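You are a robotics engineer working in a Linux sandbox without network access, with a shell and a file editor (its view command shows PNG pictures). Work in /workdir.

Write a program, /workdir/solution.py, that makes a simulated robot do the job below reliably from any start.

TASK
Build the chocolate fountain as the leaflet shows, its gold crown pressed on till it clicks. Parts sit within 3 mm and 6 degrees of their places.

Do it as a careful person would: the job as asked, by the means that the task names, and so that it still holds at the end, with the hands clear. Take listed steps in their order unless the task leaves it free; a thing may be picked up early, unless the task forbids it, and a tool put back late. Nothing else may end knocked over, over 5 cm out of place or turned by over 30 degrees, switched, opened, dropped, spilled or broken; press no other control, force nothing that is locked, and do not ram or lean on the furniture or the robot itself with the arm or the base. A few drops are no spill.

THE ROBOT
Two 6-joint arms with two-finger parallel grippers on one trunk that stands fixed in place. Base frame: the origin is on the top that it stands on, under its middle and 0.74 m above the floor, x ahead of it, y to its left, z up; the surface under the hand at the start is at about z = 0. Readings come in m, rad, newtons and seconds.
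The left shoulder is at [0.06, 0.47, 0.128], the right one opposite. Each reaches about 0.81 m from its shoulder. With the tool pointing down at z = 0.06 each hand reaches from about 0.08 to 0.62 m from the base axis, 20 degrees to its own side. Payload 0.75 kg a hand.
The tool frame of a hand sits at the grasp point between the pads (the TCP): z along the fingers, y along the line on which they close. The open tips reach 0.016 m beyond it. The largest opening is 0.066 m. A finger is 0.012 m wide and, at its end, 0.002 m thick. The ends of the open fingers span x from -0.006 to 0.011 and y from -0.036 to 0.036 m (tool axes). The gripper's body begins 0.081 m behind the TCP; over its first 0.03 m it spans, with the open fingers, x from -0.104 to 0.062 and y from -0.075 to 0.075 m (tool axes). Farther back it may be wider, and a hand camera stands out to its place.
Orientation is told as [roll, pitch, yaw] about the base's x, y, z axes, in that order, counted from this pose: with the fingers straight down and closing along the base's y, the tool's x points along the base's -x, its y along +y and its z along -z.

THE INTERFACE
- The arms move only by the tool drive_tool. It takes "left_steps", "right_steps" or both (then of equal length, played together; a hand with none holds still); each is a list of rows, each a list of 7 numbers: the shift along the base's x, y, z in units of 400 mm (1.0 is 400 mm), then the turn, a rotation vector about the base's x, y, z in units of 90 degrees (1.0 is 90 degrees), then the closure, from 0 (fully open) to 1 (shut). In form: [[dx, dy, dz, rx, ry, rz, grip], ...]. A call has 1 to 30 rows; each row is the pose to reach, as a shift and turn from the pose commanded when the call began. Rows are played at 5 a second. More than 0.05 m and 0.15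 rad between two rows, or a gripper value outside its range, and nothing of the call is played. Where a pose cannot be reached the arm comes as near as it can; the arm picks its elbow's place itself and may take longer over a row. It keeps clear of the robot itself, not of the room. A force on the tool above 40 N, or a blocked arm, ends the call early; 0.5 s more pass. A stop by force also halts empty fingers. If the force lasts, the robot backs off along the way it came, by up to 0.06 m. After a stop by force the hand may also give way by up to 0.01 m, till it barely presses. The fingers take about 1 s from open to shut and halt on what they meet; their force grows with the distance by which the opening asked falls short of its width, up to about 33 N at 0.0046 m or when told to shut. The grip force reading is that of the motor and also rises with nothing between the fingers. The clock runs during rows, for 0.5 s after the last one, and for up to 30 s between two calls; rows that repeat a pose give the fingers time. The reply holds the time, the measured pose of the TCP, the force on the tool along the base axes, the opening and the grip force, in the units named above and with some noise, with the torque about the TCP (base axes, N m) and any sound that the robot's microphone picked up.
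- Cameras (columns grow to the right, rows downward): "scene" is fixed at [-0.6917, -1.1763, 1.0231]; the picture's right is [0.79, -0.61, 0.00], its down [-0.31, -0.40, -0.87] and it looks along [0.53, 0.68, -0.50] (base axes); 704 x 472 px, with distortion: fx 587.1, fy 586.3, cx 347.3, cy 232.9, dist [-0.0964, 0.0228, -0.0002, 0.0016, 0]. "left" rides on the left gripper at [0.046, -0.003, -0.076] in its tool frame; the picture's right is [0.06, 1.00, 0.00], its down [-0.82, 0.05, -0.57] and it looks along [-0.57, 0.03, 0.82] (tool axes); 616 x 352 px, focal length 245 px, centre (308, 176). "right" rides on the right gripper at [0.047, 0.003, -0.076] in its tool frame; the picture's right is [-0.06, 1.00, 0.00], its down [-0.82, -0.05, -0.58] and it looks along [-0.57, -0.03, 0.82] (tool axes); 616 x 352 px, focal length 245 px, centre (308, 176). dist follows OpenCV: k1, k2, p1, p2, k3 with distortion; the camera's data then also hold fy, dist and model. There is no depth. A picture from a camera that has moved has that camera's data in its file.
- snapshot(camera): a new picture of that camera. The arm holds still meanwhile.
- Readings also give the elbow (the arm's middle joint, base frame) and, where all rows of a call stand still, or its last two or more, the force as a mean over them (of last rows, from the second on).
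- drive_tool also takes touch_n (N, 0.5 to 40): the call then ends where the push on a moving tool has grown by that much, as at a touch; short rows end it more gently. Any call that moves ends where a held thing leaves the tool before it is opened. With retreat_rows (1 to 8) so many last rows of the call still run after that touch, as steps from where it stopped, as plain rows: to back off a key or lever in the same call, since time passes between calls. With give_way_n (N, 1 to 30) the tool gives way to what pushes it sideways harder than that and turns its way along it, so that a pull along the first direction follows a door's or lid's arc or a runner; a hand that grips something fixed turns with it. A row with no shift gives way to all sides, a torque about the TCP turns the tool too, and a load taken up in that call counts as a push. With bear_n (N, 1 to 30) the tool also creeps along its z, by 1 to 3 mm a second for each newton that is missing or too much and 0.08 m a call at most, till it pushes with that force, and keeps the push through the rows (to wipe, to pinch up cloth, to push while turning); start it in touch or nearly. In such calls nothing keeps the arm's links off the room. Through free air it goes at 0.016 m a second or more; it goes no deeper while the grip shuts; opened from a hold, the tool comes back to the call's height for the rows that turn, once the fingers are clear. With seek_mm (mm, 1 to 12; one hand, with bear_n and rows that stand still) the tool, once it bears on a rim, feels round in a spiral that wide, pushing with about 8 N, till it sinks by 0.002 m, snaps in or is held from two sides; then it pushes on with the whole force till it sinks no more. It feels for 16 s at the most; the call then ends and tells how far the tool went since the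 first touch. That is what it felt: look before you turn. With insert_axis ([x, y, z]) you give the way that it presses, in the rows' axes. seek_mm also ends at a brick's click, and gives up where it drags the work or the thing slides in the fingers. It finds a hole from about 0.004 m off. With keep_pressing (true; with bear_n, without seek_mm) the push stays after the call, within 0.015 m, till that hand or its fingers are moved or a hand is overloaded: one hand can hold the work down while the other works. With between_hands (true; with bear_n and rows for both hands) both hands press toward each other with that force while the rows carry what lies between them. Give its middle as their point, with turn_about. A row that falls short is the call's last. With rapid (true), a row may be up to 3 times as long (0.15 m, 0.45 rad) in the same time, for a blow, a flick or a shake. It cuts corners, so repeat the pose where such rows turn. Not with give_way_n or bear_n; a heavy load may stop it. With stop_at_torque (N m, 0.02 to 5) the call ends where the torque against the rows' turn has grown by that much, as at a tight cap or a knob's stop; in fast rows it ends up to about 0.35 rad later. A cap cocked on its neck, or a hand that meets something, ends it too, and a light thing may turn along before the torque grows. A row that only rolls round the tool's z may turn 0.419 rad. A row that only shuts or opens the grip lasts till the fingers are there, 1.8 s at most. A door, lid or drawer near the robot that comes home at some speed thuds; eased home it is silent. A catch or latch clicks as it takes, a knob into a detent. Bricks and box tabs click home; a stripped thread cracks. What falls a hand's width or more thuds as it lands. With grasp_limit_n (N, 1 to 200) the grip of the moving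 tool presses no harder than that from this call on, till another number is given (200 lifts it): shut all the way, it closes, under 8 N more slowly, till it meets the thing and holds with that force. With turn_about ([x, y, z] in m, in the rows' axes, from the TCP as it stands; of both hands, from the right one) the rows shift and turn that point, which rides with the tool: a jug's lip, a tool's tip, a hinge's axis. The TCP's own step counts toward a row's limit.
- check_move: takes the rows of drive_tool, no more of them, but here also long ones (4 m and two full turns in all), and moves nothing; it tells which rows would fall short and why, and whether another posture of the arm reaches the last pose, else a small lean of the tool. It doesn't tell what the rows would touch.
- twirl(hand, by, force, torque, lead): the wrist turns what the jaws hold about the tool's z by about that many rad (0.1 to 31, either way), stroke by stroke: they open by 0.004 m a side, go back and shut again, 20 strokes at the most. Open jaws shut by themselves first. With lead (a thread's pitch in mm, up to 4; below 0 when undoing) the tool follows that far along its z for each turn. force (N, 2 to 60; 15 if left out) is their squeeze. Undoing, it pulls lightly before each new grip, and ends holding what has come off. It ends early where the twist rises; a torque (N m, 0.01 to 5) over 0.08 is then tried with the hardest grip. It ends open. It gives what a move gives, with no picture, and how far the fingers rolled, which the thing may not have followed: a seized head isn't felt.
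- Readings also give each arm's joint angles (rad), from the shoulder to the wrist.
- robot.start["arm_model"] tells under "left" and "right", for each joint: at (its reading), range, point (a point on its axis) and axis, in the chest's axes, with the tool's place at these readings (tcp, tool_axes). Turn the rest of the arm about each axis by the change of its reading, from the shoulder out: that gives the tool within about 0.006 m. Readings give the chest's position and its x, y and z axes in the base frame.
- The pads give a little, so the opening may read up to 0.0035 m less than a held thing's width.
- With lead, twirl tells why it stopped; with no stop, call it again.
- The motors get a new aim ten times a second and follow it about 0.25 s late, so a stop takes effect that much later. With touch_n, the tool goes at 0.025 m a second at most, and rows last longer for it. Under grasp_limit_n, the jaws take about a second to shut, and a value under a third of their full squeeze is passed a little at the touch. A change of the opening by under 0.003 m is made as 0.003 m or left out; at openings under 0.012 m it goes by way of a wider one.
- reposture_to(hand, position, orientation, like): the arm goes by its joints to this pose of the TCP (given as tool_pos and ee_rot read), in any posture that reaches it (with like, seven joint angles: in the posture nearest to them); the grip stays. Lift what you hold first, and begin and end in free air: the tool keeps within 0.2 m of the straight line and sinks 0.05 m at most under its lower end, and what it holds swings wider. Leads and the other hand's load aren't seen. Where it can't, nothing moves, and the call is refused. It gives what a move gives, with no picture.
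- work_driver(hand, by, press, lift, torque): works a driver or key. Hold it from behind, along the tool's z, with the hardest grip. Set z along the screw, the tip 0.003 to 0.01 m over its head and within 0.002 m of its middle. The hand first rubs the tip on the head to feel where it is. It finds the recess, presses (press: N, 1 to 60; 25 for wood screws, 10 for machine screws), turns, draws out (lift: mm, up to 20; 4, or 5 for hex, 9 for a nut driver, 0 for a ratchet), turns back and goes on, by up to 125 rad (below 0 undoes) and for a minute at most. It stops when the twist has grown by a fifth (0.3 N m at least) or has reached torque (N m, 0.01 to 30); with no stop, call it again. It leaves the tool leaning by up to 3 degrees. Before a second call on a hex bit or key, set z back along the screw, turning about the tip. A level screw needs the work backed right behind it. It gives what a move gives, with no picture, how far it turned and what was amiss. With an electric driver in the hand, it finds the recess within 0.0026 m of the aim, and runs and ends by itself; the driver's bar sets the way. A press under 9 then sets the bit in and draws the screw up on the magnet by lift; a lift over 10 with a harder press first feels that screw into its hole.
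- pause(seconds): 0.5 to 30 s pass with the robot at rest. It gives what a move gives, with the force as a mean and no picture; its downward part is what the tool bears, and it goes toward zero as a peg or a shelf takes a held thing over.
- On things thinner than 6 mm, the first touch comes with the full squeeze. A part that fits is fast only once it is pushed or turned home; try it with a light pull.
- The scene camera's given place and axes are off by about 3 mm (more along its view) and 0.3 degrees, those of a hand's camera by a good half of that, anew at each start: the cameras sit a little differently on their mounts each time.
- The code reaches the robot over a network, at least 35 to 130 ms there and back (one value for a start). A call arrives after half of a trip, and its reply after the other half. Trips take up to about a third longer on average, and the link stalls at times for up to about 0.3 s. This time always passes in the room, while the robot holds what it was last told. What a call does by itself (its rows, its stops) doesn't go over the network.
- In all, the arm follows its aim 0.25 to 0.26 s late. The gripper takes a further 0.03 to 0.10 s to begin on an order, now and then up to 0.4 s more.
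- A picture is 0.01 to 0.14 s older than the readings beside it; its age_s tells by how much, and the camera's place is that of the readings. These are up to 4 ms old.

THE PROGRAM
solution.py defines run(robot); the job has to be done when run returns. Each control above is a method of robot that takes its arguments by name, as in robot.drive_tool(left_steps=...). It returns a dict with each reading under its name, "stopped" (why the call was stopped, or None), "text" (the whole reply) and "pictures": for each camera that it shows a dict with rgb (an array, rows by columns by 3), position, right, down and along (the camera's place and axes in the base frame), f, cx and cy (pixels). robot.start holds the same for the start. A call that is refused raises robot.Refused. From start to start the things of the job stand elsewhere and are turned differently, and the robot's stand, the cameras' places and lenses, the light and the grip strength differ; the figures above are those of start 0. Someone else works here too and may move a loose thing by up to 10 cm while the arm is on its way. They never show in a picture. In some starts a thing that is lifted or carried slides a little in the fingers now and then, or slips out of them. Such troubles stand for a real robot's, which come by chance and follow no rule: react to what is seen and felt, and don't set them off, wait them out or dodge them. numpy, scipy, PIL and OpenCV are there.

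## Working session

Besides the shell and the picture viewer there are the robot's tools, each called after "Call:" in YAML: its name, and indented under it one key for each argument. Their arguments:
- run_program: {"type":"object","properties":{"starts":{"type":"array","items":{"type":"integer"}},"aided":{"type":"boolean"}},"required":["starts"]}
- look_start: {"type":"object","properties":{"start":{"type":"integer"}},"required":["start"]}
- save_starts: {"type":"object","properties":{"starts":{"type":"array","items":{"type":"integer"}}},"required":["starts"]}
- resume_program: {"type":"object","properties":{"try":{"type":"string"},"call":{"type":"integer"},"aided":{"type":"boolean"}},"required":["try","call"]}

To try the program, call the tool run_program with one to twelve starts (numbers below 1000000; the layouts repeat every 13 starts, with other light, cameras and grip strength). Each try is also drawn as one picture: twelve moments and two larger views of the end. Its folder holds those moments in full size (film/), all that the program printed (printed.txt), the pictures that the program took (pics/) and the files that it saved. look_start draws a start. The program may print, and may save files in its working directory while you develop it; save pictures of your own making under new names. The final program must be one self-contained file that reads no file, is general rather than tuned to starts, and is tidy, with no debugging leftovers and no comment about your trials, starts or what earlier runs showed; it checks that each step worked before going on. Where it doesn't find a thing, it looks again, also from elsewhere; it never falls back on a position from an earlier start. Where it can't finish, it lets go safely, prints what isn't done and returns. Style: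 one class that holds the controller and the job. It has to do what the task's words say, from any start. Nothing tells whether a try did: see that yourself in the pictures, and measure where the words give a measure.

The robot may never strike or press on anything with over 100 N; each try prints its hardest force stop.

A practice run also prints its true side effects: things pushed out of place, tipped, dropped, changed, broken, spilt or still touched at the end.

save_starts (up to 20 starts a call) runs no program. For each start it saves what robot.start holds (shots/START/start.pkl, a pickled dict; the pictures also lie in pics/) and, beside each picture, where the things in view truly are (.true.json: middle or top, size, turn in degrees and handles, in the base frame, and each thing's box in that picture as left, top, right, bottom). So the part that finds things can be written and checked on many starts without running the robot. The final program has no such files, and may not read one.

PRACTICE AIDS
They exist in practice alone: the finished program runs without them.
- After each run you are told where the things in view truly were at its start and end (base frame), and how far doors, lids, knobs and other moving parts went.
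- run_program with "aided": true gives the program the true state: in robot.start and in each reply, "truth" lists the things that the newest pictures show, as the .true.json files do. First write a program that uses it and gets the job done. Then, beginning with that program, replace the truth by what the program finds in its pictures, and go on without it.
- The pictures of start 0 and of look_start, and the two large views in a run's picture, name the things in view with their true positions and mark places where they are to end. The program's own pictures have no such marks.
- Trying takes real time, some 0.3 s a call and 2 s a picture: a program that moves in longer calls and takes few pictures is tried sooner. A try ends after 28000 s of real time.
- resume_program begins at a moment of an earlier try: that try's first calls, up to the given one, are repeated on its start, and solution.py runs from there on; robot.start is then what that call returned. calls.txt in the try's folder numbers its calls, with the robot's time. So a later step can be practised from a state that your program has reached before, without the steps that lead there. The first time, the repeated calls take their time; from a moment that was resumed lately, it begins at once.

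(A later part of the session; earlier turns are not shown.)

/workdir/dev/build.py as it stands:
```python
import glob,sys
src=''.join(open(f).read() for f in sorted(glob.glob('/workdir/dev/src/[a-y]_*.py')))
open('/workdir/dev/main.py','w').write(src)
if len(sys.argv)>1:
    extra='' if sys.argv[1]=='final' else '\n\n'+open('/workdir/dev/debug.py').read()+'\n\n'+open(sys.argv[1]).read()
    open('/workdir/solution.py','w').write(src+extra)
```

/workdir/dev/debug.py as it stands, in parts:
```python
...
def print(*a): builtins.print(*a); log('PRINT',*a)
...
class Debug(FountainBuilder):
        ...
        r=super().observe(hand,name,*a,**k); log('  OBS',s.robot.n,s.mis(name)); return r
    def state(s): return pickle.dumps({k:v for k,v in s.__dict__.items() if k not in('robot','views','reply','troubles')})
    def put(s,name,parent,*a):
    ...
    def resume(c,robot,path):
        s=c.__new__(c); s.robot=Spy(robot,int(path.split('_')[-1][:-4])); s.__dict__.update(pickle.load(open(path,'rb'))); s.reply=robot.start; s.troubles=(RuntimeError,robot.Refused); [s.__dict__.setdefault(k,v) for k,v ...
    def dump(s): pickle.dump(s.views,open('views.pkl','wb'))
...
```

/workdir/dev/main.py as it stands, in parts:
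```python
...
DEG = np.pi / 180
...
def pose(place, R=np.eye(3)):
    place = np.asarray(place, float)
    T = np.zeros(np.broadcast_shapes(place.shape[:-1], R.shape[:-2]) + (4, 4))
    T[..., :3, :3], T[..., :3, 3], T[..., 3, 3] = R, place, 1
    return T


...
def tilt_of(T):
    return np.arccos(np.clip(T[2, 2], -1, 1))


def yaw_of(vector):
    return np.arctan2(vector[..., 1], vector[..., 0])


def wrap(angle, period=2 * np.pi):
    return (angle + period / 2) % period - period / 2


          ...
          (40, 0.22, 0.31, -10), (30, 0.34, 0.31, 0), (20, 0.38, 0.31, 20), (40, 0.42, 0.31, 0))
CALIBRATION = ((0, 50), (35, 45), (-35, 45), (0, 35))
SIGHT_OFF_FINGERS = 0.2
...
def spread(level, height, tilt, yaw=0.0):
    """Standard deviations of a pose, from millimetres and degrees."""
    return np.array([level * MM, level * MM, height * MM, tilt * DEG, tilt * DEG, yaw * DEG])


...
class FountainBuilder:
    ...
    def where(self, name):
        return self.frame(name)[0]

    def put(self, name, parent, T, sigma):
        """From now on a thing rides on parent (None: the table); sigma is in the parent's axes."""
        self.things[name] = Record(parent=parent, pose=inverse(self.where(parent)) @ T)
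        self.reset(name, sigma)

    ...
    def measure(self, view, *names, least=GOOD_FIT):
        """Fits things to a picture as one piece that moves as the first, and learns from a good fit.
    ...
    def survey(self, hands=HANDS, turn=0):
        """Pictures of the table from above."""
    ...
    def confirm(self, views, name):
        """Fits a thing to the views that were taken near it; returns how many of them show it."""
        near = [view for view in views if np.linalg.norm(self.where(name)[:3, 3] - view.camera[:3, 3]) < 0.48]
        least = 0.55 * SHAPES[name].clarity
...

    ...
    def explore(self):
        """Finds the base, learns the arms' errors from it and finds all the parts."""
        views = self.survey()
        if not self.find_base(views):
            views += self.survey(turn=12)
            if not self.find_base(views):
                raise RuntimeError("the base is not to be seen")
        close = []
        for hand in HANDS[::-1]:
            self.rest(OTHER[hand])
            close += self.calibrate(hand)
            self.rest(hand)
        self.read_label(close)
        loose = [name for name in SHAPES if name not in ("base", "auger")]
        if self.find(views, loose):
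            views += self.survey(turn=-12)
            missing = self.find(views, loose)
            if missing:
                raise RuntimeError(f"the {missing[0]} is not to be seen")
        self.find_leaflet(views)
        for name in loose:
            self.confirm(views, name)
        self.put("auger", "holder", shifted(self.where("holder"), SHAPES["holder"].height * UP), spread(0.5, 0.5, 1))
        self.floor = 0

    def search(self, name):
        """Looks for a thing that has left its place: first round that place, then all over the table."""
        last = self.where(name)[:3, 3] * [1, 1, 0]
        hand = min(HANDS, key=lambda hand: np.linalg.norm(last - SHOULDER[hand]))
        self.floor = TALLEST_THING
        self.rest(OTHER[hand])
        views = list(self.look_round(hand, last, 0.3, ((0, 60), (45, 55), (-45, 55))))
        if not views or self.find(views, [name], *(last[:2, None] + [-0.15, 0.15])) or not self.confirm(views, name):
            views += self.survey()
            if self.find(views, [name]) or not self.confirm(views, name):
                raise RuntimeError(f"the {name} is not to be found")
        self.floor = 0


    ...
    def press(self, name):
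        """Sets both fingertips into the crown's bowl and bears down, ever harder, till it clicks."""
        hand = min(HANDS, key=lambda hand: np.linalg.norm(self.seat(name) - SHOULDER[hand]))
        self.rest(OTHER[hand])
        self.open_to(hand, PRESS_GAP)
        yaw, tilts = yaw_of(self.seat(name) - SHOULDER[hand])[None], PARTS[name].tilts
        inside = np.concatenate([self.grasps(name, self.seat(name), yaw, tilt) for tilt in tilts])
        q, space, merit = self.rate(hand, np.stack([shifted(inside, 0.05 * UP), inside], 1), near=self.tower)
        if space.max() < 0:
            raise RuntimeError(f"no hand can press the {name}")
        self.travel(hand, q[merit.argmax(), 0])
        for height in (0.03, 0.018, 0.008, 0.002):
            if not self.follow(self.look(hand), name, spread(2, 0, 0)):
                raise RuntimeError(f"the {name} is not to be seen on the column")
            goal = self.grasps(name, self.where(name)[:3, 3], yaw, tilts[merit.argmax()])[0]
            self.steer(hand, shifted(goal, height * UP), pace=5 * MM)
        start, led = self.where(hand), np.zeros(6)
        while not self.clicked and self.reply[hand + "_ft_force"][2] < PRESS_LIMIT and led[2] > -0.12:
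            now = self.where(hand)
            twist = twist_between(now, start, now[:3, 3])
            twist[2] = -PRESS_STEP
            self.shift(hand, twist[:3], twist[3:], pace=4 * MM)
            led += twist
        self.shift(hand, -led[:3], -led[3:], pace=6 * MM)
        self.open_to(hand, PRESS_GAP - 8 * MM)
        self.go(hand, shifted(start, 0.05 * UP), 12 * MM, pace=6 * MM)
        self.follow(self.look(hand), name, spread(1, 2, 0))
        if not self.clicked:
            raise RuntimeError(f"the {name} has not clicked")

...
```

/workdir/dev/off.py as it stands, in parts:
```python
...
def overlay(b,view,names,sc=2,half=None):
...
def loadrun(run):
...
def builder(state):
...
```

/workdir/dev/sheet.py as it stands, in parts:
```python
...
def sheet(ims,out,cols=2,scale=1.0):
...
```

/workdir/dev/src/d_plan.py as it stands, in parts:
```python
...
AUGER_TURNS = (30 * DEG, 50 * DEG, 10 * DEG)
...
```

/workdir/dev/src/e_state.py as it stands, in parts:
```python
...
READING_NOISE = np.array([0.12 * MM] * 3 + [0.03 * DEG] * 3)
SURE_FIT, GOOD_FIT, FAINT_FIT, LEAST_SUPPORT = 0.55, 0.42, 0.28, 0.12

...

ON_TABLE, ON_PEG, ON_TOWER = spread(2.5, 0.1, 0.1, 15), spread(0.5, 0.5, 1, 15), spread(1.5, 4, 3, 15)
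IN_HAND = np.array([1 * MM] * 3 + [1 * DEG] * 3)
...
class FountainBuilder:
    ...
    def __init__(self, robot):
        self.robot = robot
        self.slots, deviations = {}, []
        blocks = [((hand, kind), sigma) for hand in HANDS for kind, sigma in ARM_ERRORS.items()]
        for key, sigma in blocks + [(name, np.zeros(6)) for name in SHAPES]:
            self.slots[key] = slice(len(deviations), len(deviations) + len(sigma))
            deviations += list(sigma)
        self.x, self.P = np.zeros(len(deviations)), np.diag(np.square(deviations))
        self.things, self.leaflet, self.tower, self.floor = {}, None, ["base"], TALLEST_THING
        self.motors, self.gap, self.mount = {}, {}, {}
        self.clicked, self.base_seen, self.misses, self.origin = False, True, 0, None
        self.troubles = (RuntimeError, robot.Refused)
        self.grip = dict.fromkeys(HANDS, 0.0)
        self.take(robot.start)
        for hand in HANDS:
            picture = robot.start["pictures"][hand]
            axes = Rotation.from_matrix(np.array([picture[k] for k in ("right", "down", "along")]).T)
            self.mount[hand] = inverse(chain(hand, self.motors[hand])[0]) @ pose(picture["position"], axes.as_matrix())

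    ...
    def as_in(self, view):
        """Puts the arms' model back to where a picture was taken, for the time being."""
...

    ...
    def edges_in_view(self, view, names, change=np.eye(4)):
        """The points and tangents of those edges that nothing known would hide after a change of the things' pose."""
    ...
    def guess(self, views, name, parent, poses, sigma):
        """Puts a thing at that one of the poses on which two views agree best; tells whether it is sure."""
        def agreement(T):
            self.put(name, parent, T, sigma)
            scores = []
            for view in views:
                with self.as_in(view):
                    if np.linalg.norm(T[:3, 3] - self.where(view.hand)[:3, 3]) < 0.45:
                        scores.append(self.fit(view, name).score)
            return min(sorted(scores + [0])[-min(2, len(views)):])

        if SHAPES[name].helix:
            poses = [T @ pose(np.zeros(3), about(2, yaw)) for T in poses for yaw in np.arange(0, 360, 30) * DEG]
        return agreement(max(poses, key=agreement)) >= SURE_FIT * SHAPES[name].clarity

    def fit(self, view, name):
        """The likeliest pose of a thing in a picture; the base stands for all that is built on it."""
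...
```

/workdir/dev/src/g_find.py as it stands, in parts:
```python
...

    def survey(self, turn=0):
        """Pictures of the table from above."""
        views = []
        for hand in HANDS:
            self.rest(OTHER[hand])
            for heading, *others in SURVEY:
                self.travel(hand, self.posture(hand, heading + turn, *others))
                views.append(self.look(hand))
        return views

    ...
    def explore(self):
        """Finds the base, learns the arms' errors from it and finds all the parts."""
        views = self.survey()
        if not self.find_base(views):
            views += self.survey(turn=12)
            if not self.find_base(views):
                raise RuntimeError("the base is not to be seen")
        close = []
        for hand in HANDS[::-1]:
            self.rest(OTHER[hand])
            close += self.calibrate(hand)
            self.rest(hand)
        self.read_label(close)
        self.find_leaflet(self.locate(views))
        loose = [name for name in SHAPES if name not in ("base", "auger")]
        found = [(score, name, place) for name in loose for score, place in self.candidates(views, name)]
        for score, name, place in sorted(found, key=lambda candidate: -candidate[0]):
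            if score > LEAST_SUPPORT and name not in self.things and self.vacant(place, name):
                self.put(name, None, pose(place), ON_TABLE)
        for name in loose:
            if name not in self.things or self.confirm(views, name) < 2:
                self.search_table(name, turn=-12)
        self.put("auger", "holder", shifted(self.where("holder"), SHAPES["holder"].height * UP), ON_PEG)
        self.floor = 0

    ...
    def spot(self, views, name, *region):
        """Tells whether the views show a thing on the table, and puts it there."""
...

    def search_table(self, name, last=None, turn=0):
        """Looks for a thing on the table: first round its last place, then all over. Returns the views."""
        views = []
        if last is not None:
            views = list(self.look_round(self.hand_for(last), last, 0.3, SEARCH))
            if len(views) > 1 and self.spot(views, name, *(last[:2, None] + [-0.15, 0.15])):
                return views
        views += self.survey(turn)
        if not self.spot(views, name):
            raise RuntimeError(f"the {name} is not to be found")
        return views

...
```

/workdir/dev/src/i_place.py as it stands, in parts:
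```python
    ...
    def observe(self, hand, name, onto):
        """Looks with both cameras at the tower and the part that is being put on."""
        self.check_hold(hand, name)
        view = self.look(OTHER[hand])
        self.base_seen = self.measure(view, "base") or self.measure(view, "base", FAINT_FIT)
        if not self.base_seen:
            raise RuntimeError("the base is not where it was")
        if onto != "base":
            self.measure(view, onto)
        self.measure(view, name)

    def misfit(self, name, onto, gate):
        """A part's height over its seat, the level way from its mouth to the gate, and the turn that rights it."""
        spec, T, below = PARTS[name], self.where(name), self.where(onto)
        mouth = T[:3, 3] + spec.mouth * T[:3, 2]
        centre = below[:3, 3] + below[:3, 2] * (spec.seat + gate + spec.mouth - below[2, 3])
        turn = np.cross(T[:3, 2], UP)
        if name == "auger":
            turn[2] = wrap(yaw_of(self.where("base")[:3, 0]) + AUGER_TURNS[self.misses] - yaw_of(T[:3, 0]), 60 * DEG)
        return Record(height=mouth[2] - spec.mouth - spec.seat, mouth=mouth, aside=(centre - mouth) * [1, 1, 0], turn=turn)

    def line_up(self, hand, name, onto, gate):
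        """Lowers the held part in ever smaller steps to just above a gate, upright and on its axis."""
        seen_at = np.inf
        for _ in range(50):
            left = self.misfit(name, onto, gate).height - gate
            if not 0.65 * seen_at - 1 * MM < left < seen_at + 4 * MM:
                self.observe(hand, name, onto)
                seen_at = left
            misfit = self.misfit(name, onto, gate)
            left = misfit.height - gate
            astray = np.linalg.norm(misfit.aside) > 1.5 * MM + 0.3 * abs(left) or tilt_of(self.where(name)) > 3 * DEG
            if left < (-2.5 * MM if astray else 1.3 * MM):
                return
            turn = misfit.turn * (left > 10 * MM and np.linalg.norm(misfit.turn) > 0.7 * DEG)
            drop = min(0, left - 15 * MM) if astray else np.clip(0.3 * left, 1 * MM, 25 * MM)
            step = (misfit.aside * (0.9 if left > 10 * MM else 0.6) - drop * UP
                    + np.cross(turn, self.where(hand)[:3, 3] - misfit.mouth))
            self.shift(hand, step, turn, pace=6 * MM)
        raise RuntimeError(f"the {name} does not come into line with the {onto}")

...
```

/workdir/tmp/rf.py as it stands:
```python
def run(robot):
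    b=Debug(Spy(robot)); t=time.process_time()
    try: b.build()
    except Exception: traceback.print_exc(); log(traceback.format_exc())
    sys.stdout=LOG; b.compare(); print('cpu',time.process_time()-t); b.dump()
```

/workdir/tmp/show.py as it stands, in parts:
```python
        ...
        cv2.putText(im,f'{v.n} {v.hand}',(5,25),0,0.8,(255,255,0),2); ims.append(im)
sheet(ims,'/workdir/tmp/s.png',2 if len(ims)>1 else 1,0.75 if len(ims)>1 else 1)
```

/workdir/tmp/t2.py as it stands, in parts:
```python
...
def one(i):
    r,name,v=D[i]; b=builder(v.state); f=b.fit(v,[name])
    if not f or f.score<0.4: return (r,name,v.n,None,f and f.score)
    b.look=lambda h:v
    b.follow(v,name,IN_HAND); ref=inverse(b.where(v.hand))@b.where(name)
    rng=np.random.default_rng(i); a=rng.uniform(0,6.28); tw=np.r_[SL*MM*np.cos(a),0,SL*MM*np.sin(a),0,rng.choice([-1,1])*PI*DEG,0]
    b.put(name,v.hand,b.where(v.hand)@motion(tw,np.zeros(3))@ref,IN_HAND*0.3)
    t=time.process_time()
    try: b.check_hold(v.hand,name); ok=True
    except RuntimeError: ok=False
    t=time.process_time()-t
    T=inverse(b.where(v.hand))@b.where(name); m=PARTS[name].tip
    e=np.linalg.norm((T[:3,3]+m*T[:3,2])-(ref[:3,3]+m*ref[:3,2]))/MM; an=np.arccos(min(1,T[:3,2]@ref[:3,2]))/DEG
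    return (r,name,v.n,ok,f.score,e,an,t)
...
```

```bash
cd /workdir && python3 - <<'E'
import sys; sys.path.insert(0,'dev'); from ed import sub
sub('e_','spread(2.5, 0.1, 0.1, 15), spread(0.5, 0.5, 1, 15), spread(1.5, 4, 3, 15)','spread(2.5, 0.1, 0.1), spread(0.5, 0.5, 1), spread(1.5, 4, 3)')
sub('e_','''for yaw in np.arange(0, 360, 30) * DEG]
''','''for yaw in np.arange(0, 360, 30) * DEG]
            sigma = sigma + spread(0, 0, 0, 15)
''')
sub('e_','0.55, 0.42, 0.28, 0.12','0.55, 0.42, 0.3, 0.12')
sub('g_','''            if name not in self.things or self.confirm(views, name) < 2:
                self.search_table(name, turn=-12)
''','''            if name not in self.things:
                self.search_table(name)
            elif not self.confirm(views, name):
                self.search_table(name, self.where(name)[:3, 3])
''')
sub('g_','def search_table(self, name, last=None, turn=0):','def search_table(self, name, last=None):')
sub('g_','''        views += self.survey(turn)
''','''        views += self.survey()
''')
sub('g_','''    def survey(self, turn=0):
        """Pictures of the table from above."""
        views = []
''','''    def survey(self):
        """Pictures of the table from above, from other places each time."""
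        views, turn = [], next(self.survey_turns)
''')
sub('g_','views += self.survey(turn=12)','views += self.survey()')
sub('e_','''        self.troubles = (RuntimeError, robot.Refused)
''','''        self.troubles, self.survey_turns = (RuntimeError, robot.Refused), itertools.cycle(SURVEY_TURNS)
''')
sub('d_','CALIBRATION =','SURVEY_TURNS = (0, 10, -10)\nCALIBRATION =')
sub('i_','self.measure(view, "base") or self.measure(view, "base", FAINT_FIT)','self.measure(view, "base", FAINT_FIT)')
sub('i_','tilt_of(self.where(name)) > 3 * DEG','tilt_of(self.where(name)) > 4 * DEG')
sub('i_','''            turn[2] = wrap(yaw_of(self.where("base")[:3, 0]) + AUGER_TURNS[self.misses] - yaw_of(T[:3, 0]), 60 * DEG)
''','''            wanted = yaw_of(self.where("base")[:3, 0]) + AUGER_TURNS[self.misses % len(AUGER_TURNS)]
            turn[2] = wrap(wanted - yaw_of(T[:3, 0]), 60 * DEG)
''')
sub('i_','''                    raise RuntimeError(f"the {name} is not to be seen on the column")
''','''                    self.tower.remove(name)
                    raise RuntimeError(f"the {name} is not to be seen on the column")
''')
D='/workdir/dev/debug.py'
sub(D,"('robot','views','reply','troubles')","('robot','views','reply','troubles','survey_turns')")
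sub(D,"s.troubles=(RuntimeError,robot.Refused);","s.troubles=(RuntimeError,robot.Refused); s.survey_turns=itertools.cycle(SURVEY_TURNS);")
E
sed -i 's/b.fit(v,\[name\])/b.fit(v,name)/' tmp/t2.py
python3 dev/build.py tmp/rf.py; python3 -m pyflakes dev/main.py 2>&1 | head; python3 dev/dry.py "[0,5,12]" | cut -c1-170; python3 tmp/t2.py 3 1 | cut -c1-200
```

```text
python3.13: No module named pyflakes
basin 17 good 13 lost 0 wrong [(105, 119, np.float64(2.2), np.float64(0.1)), (106, 119, np.float64(1.9), np.float64(0.1)), (109, 81, np.float64(2.3), np.float64(0.1)), (109, 85, np.float64(2.1), np.fl
auger 18 good 16 lost 0 wrong [(106, 182, np.float64(1.9), np.float64(0.1)), (110, 226, np.float64(1.9), np.float64(0.2))] t 0.90 minsc 0.60
column 18 good 18 lost 0 wrong [] t 1.28 minsc 0.52
large tier 18 good 18 lost 0 wrong [] t 0.79 minsc 0.54
medium tier 15 good 15 lost 0 wrong [] t 0.78 minsc 0.51
small tier 15 good 15 lost 0 wrong [] t 0.75 minsc 0.56
crown 15 good 15 lost 0 wrong [] t 0.68 minsc 0.56
guide 15 good 12 lost 0 wrong [(105, 672, np.float64(1.5), np.float64(0.3)), (107, 662, np.float64(2.0), np.float64(0.4)), (108, 662, np.float64(1.8), np.float64(0.3))] t 0.34 minsc 0.41
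[(109, 'medium tier', 378, None, np.float64(0.017599518039498108)), (110, 'basin', 163, None, np.float64(0.1810945349521439)), (110, 'medium tier', 476, None, np.float64(0.15517632447818933)), (110, 'Traceback (most recent call last):
  File "/workdir/dev/dry.py", line 52, in <module>
    try: dry(s)
         ~~~^^^
  File "/workdir/dev/dry.py", line 30, in dry
    b=Dry(start)
  File "/workdir/dev/dry.py", line 7, in __init__
    st=pickle.load(open(f'/workdir/shots/{start}/start.pkl','rb')); super().__init__(Record(start=st)); s.note=[]
                                                                    ~~~~~~~~~~~~~~~~^^^^^^^^^^^^^^^^^^
  File "/workdir/dev/main.py", line 645, in __init__
    self.troubles, self.survey_turns = (RuntimeError, robot.Refused), itertools.cycle(SURVEY_TURNS)
                                                      ^^^^^^^^^^^^^
AttributeError: 'types.SimpleNamespace' object has no attribute 'Refused'
```

```bash
cd /workdir && sed -i 's/Record(start=st)/Record(start=st,Refused=ValueError)/' dev/dry.py dev/off.py && python3 dev/dry.py "[0,5,12]" | cut -c1-170; cat > dev/lint.py <<'E'
import ast,builtins,re,sys
src=open('/workdir/dev/main.py').read(); t=ast.parse(src)
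defs={n.id for n in ast.walk(t) if isinstance(n,ast.Name) and isinstance(n.ctx,ast.Store)}|{n.name for n in ast.walk(t) if isinstance(n,(ast.FunctionDef,ast.ClassDef))}|{a.arg for n in ast.walk(t) if isinstance(n,ast.arguments) for a in n.args+n.kwonlyargs+[x for x in (n.vararg,n.kwarg) if x]}|{(a.asname or a.name).split('.')[0] for n in ast.walk(t) if isinstance(n,(ast.Import,ast.ImportFrom)) for a in n.names}|{n.name for n in ast.walk(t) if isinstance(n,ast.ExceptHandler)}
loads={n.id for n in ast.walk(t) if isinstance(n,ast.Name) and isinstance(n.ctx,ast.Load)}
print('undefined',loads-defs-set(dir(builtins)))
top={n.name for n in t.body if isinstance(n,ast.FunctionDef)}|{x.id for n in t.body if isinstance(n,ast.Assign) for y in n.targets for x in ast.walk(y) if isinstance(x,ast.Name)}
print('unused top',top-loads)
cls=[n for n in t.body if isinstance(n,ast.ClassDef)][0]; meths={n.name for n in cls.body if isinstance(n,ast.FunctionDef)}
at=[n for n in ast.walk(t) if isinstance(n,ast.Attribute) and isinstance(n.value,ast.Name) and n.value.id=='self']
st={n.attr for n in at if isinstance(n.ctx,ast.Store)}; ld={n.attr for n in at if isinstance(n.ctx,ast.Load)}
print('unknown attr',ld-st-meths,'unused',(meths|st)-ld)
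for f in ast.walk(t):
    if isinstance(f,ast.FunctionDef):
        s={n.id for n in ast.walk(f) if isinstance(n,ast.Name) and isinstance(n.ctx,ast.Store)}|{a.arg for a in f.args.args}; l={n.id for n in ast.walk(f) if isinstance(n,ast.Name) and isinstance(n.ctx,ast.Load)}
        if s-l-{'_','self'}: print('unused local',f.name,s-l-{'_'})
print('long',[i+1 for i,l in enumerate(src.split('\n')) if len(l)>120], 'lines',src.count('\n'))
E
python3 dev/lint.py
cat > tmp/t3.py <<'E'
import sys; sys.path.insert(0,'/workdir/dev')
from off import *
for run,name,n0,n1 in (('029_start110','medium tier',480,532),('029_start107','guide',666,716),('029_start110','large tier',371,383),('029_start108','small tier',455,463)):
    V=[v for v in loadrun(run) if n0<=v.n<=n1]; b=builder(V[0].state); b.put(name,None,pose([2,2,0]),np.zeros(6))
    t=time.process_time(); r=b.spot(V,name); print(run,name,len(V),r,b.where(name)[:3,3]*1e3,time.process_time()-t)
E
python3 tmp/t3.py
```

```text
0 basin       left  t30 sp 53 r364 [ 49   5 132 -47  31  88] [57 26 83 -3 41  6] 2s z330 c77|2s z330 c71|2s z181 c53|3s z239 c32 SWAY2|3s z330 c46 2.0s
0 auger       left  t42 sp 33 r145 [  -6  -16  141   25   90 -149] [ 59  17  84 -15  39  23] 2s z330 c72|2s z201 c43|2s z201 c53|6s z243 c33 SWAY15|2s z330 c47 1.5s
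0 column      left  t62 sp 59 r272 [109  11 131 -53  83 146] [ 67  19 100 -82  32 100] 2s z330 c64|6s z247 c37|2s z181 c49|6s z422 c36 SWAY1|2s z330 c46|2s z274 c34 1.9s
0 large tier  right t54 sp 34 r367 [  29   27  108   49   79 -138] [ 46  19  96  61  33 -79] 5s z330 c33|2s z180 c33|2s z180 c65|4s z459 c32 SWAY15|5s z330 c41 1.6s
0 medium tier right t46 sp 44 r251 [   2    8  134   43   70 -145] [ 52  15  90  21  32 -28] 2s z330 c41|2s z194 c36|2s z180 c70|4s z381 c37 SWAY19|2s z330 c35 1.1s
0 small tier  right t42 sp 30 r520 [ 25  25 104  60  31 -90] [55 15 82  5 42 -8] 2s z330 c51|2s z237 c33|2s z180 c63|4s z378 c46 SWAY2|2s z330 c35 1.4s
0 crown       left  t50 sp 30 r476 [  82   18  123 -108   23  129] [55 11 85  7 34 -9] 2s z330 c44|2s z276 c69|2s z181 c41|6s z313 c30 SWAY4|2s z330 c41 1.0s
0 guide       right t50 sp 36 r462 [   5   35   91   51   75 -124] [55 10 83  7 36 -9] 2s z330 c45|2s z283 c44|2s z180 c76|3s z379 c33 SWAY19|2s z330 c49|2s z302 c43 1.0s
5 basin       left  t35 sp 39 r441 [ 53  17 116 -52  36  93] [60 32 74 -7 39 12] 2s z330 c77|2s z330 c57|2s z180 c39|3s z239 c32 SWAY3|3s z330 c46 1.8s
5 auger       left  t49 sp 65 r291 [  -4  -19  148   66   48 -109] [ 50  27  71  41  49 -59] 2s z330 c72|3s z233 c40|2s z200 c53|2s z245 c34 SWAY1|2s z330 c35 0.8s
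5 column      right t54 sp 33 r598 [ 68  31  91  71  31 -93] [ 42  13 103  65  36 -86] 2s z330 c31|2s z180 c44|5s z180 c42|3s z423 c36 SWAY3|2s z330 c36|2s z266 c34 1.3s
5 large tier  right t46 sp 47 r318 [  26   20  114   37   79 -143] [ 45  12 102  42  32 -59] 2s z330 c34|2s z196 c32|2s z180 c69|7s z384 c34 SWAY1|5s z330 c43 1.3s
5 medium tier right t46 sp 29 r163 [ -17    9  133   15   82 -168] [ 48   8 100  28  31 -38] 2s z330 c43|2s z202 c31|2s z180 c61|6s z381 c33 SWAY2|2s z330 c35 1.5s
5 small tier  right t42 sp 47 r425 [  -5   13  125   71   33 -109] [ 46   9  89  27  46 -42] 2s z330 c55|2s z237 c33|2s z180 c73|3s z378 c48 SWAY3|5s z330 c34 1.0s
5 crown       right t42 sp 43 r467 [  21   20  114   64   37 -104] [53  7 87 -1 44  1] 2s z330 c51|2s z273 c43|2s z180 c66|4s z374 c37 SWAY5|2s z330 c31 0.9s
5 guide       right t42 sp 46 r618 [ 27  39  78  42  33 -63] [53  6 85 -1 47  1] 2s z330 c54|3s z311 c42|2s z180 c70|3s z320 c34 SWAY2|2s z330 c37|2s z302 c48 0.9s
12 basin       left  t30 sp 58 r239 [ 76  -9 149 -45  45 117] [ 65  18  96 -28  46  59] 2s z330 c77|2s z330 c77|2s z181 c62|3s z182 c32 SWAY2|2s z330 c46 1.5s
12 auger       left  t35 sp 31 r245 [  1 -39 153  -9  32  14] [ 51   9  92  23  51 -42] 2s z330 c73|2s z223 c49|2s z201 c48|6s z245 c34 SWAY1|2s z330 c39 1.1s
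12 column      left  t54 sp 41 r352 [ 41  17 114 -51  79 134] [ 72  10 107 -66  42  93] 2s z330 c39|2s z252 c31|2s z181 c45|3s z423 c36 SWAY9|2s z330 c42|2s z275 c34 1.6s
12 large tier  right t54 sp 34 r381 [  36   29  104   48   81 -137] [ 53  22  91  58  35 -77] 6s z330 c30|2s z180 c33|2s z180 c65|7s z383 c34 SWAY1|5s z330 c45 1.2s
12 medium tier right t46 sp 44 r494 [ 26  36  85 -50  71 116] [64 18 86 -6 31  8] 2s z330 c45|2s z194 c36|2s z180 c70|3s z381 c48 SWAY15|2s z330 c33 1.1s
12 small tier  right t50 sp 34 r490 [  23   38   84   52   75 -120] [ 61  15  85   9  30 -12] 2s z330 c48|5s z237 c30|2s z180 c71|4s z377 c34 SWAY15|2s z330 c33 1.1s
12 crown       right t50 sp 30 r314 [ 58  23 114 -39  80 146] [64 15 80 -5 36  7] 2s z330 c54|2s z265 c43|2s z180 c62|6s z373 c37 SWAY3|2s z330 c41 1.2s
12 guide       right t42 sp  8 r140 [ 57   3 139 -12  78 169] [64 18 68 -3 52  5] 2s z330 c52|2s z295 c43|2s z180 c76|6s z388 c34 SWAY7|2s z330 c37|2s z302 c44 1.5s
undefined set()
unused top {'run'}
unknown attr set() unused {'build', '__init__'}
long [470, 1290, 1353, 1429] lines 1612
029_start110 medium tier 19 False [415.5 507.    0. ] 5.033960813999999
029_start107 guide 19 True [461.77  91.08   0.  ] 6.908216366000001
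029_start110 large tier 3 True [  99.01 -187.58    0.  ] 1.7733012900000027
029_start108 small tier 3 True [512.2  -89.66  -0.01] 1.332116990000003
```

```bash
cd /workdir && cat > tmp/t3.py <<'E'
import sys; sys.path.insert(0,'/workdir/dev')
from off import *
run,name,n0,n1=('029_start107','guide',666,716)
V=[v for v in loadrun(run) if n0<=v.n<=n1]; b=builder(V[0].state); b.put(name,None,pose([2,2,0]),np.zeros(6))
r=b.spot(V,name); ims=[]
for v in V:
    with b.as_in(v):
        f=b.fit(v,name)
        if f.score>0.3: print(v.n,f.score,len(b.edges_in_view(v,[name])[0])); ims.append(overlay(b,v,[name],5,40))
sheet(ims,'/workdir/tmp/s.png',4,1)
E
python3 tmp/t3.py
```

```text
689 0.6357765378461645 66
691 0.5836837075115756 66
693 0.5269038968447286 74
695 0.6809610090169395 73
```

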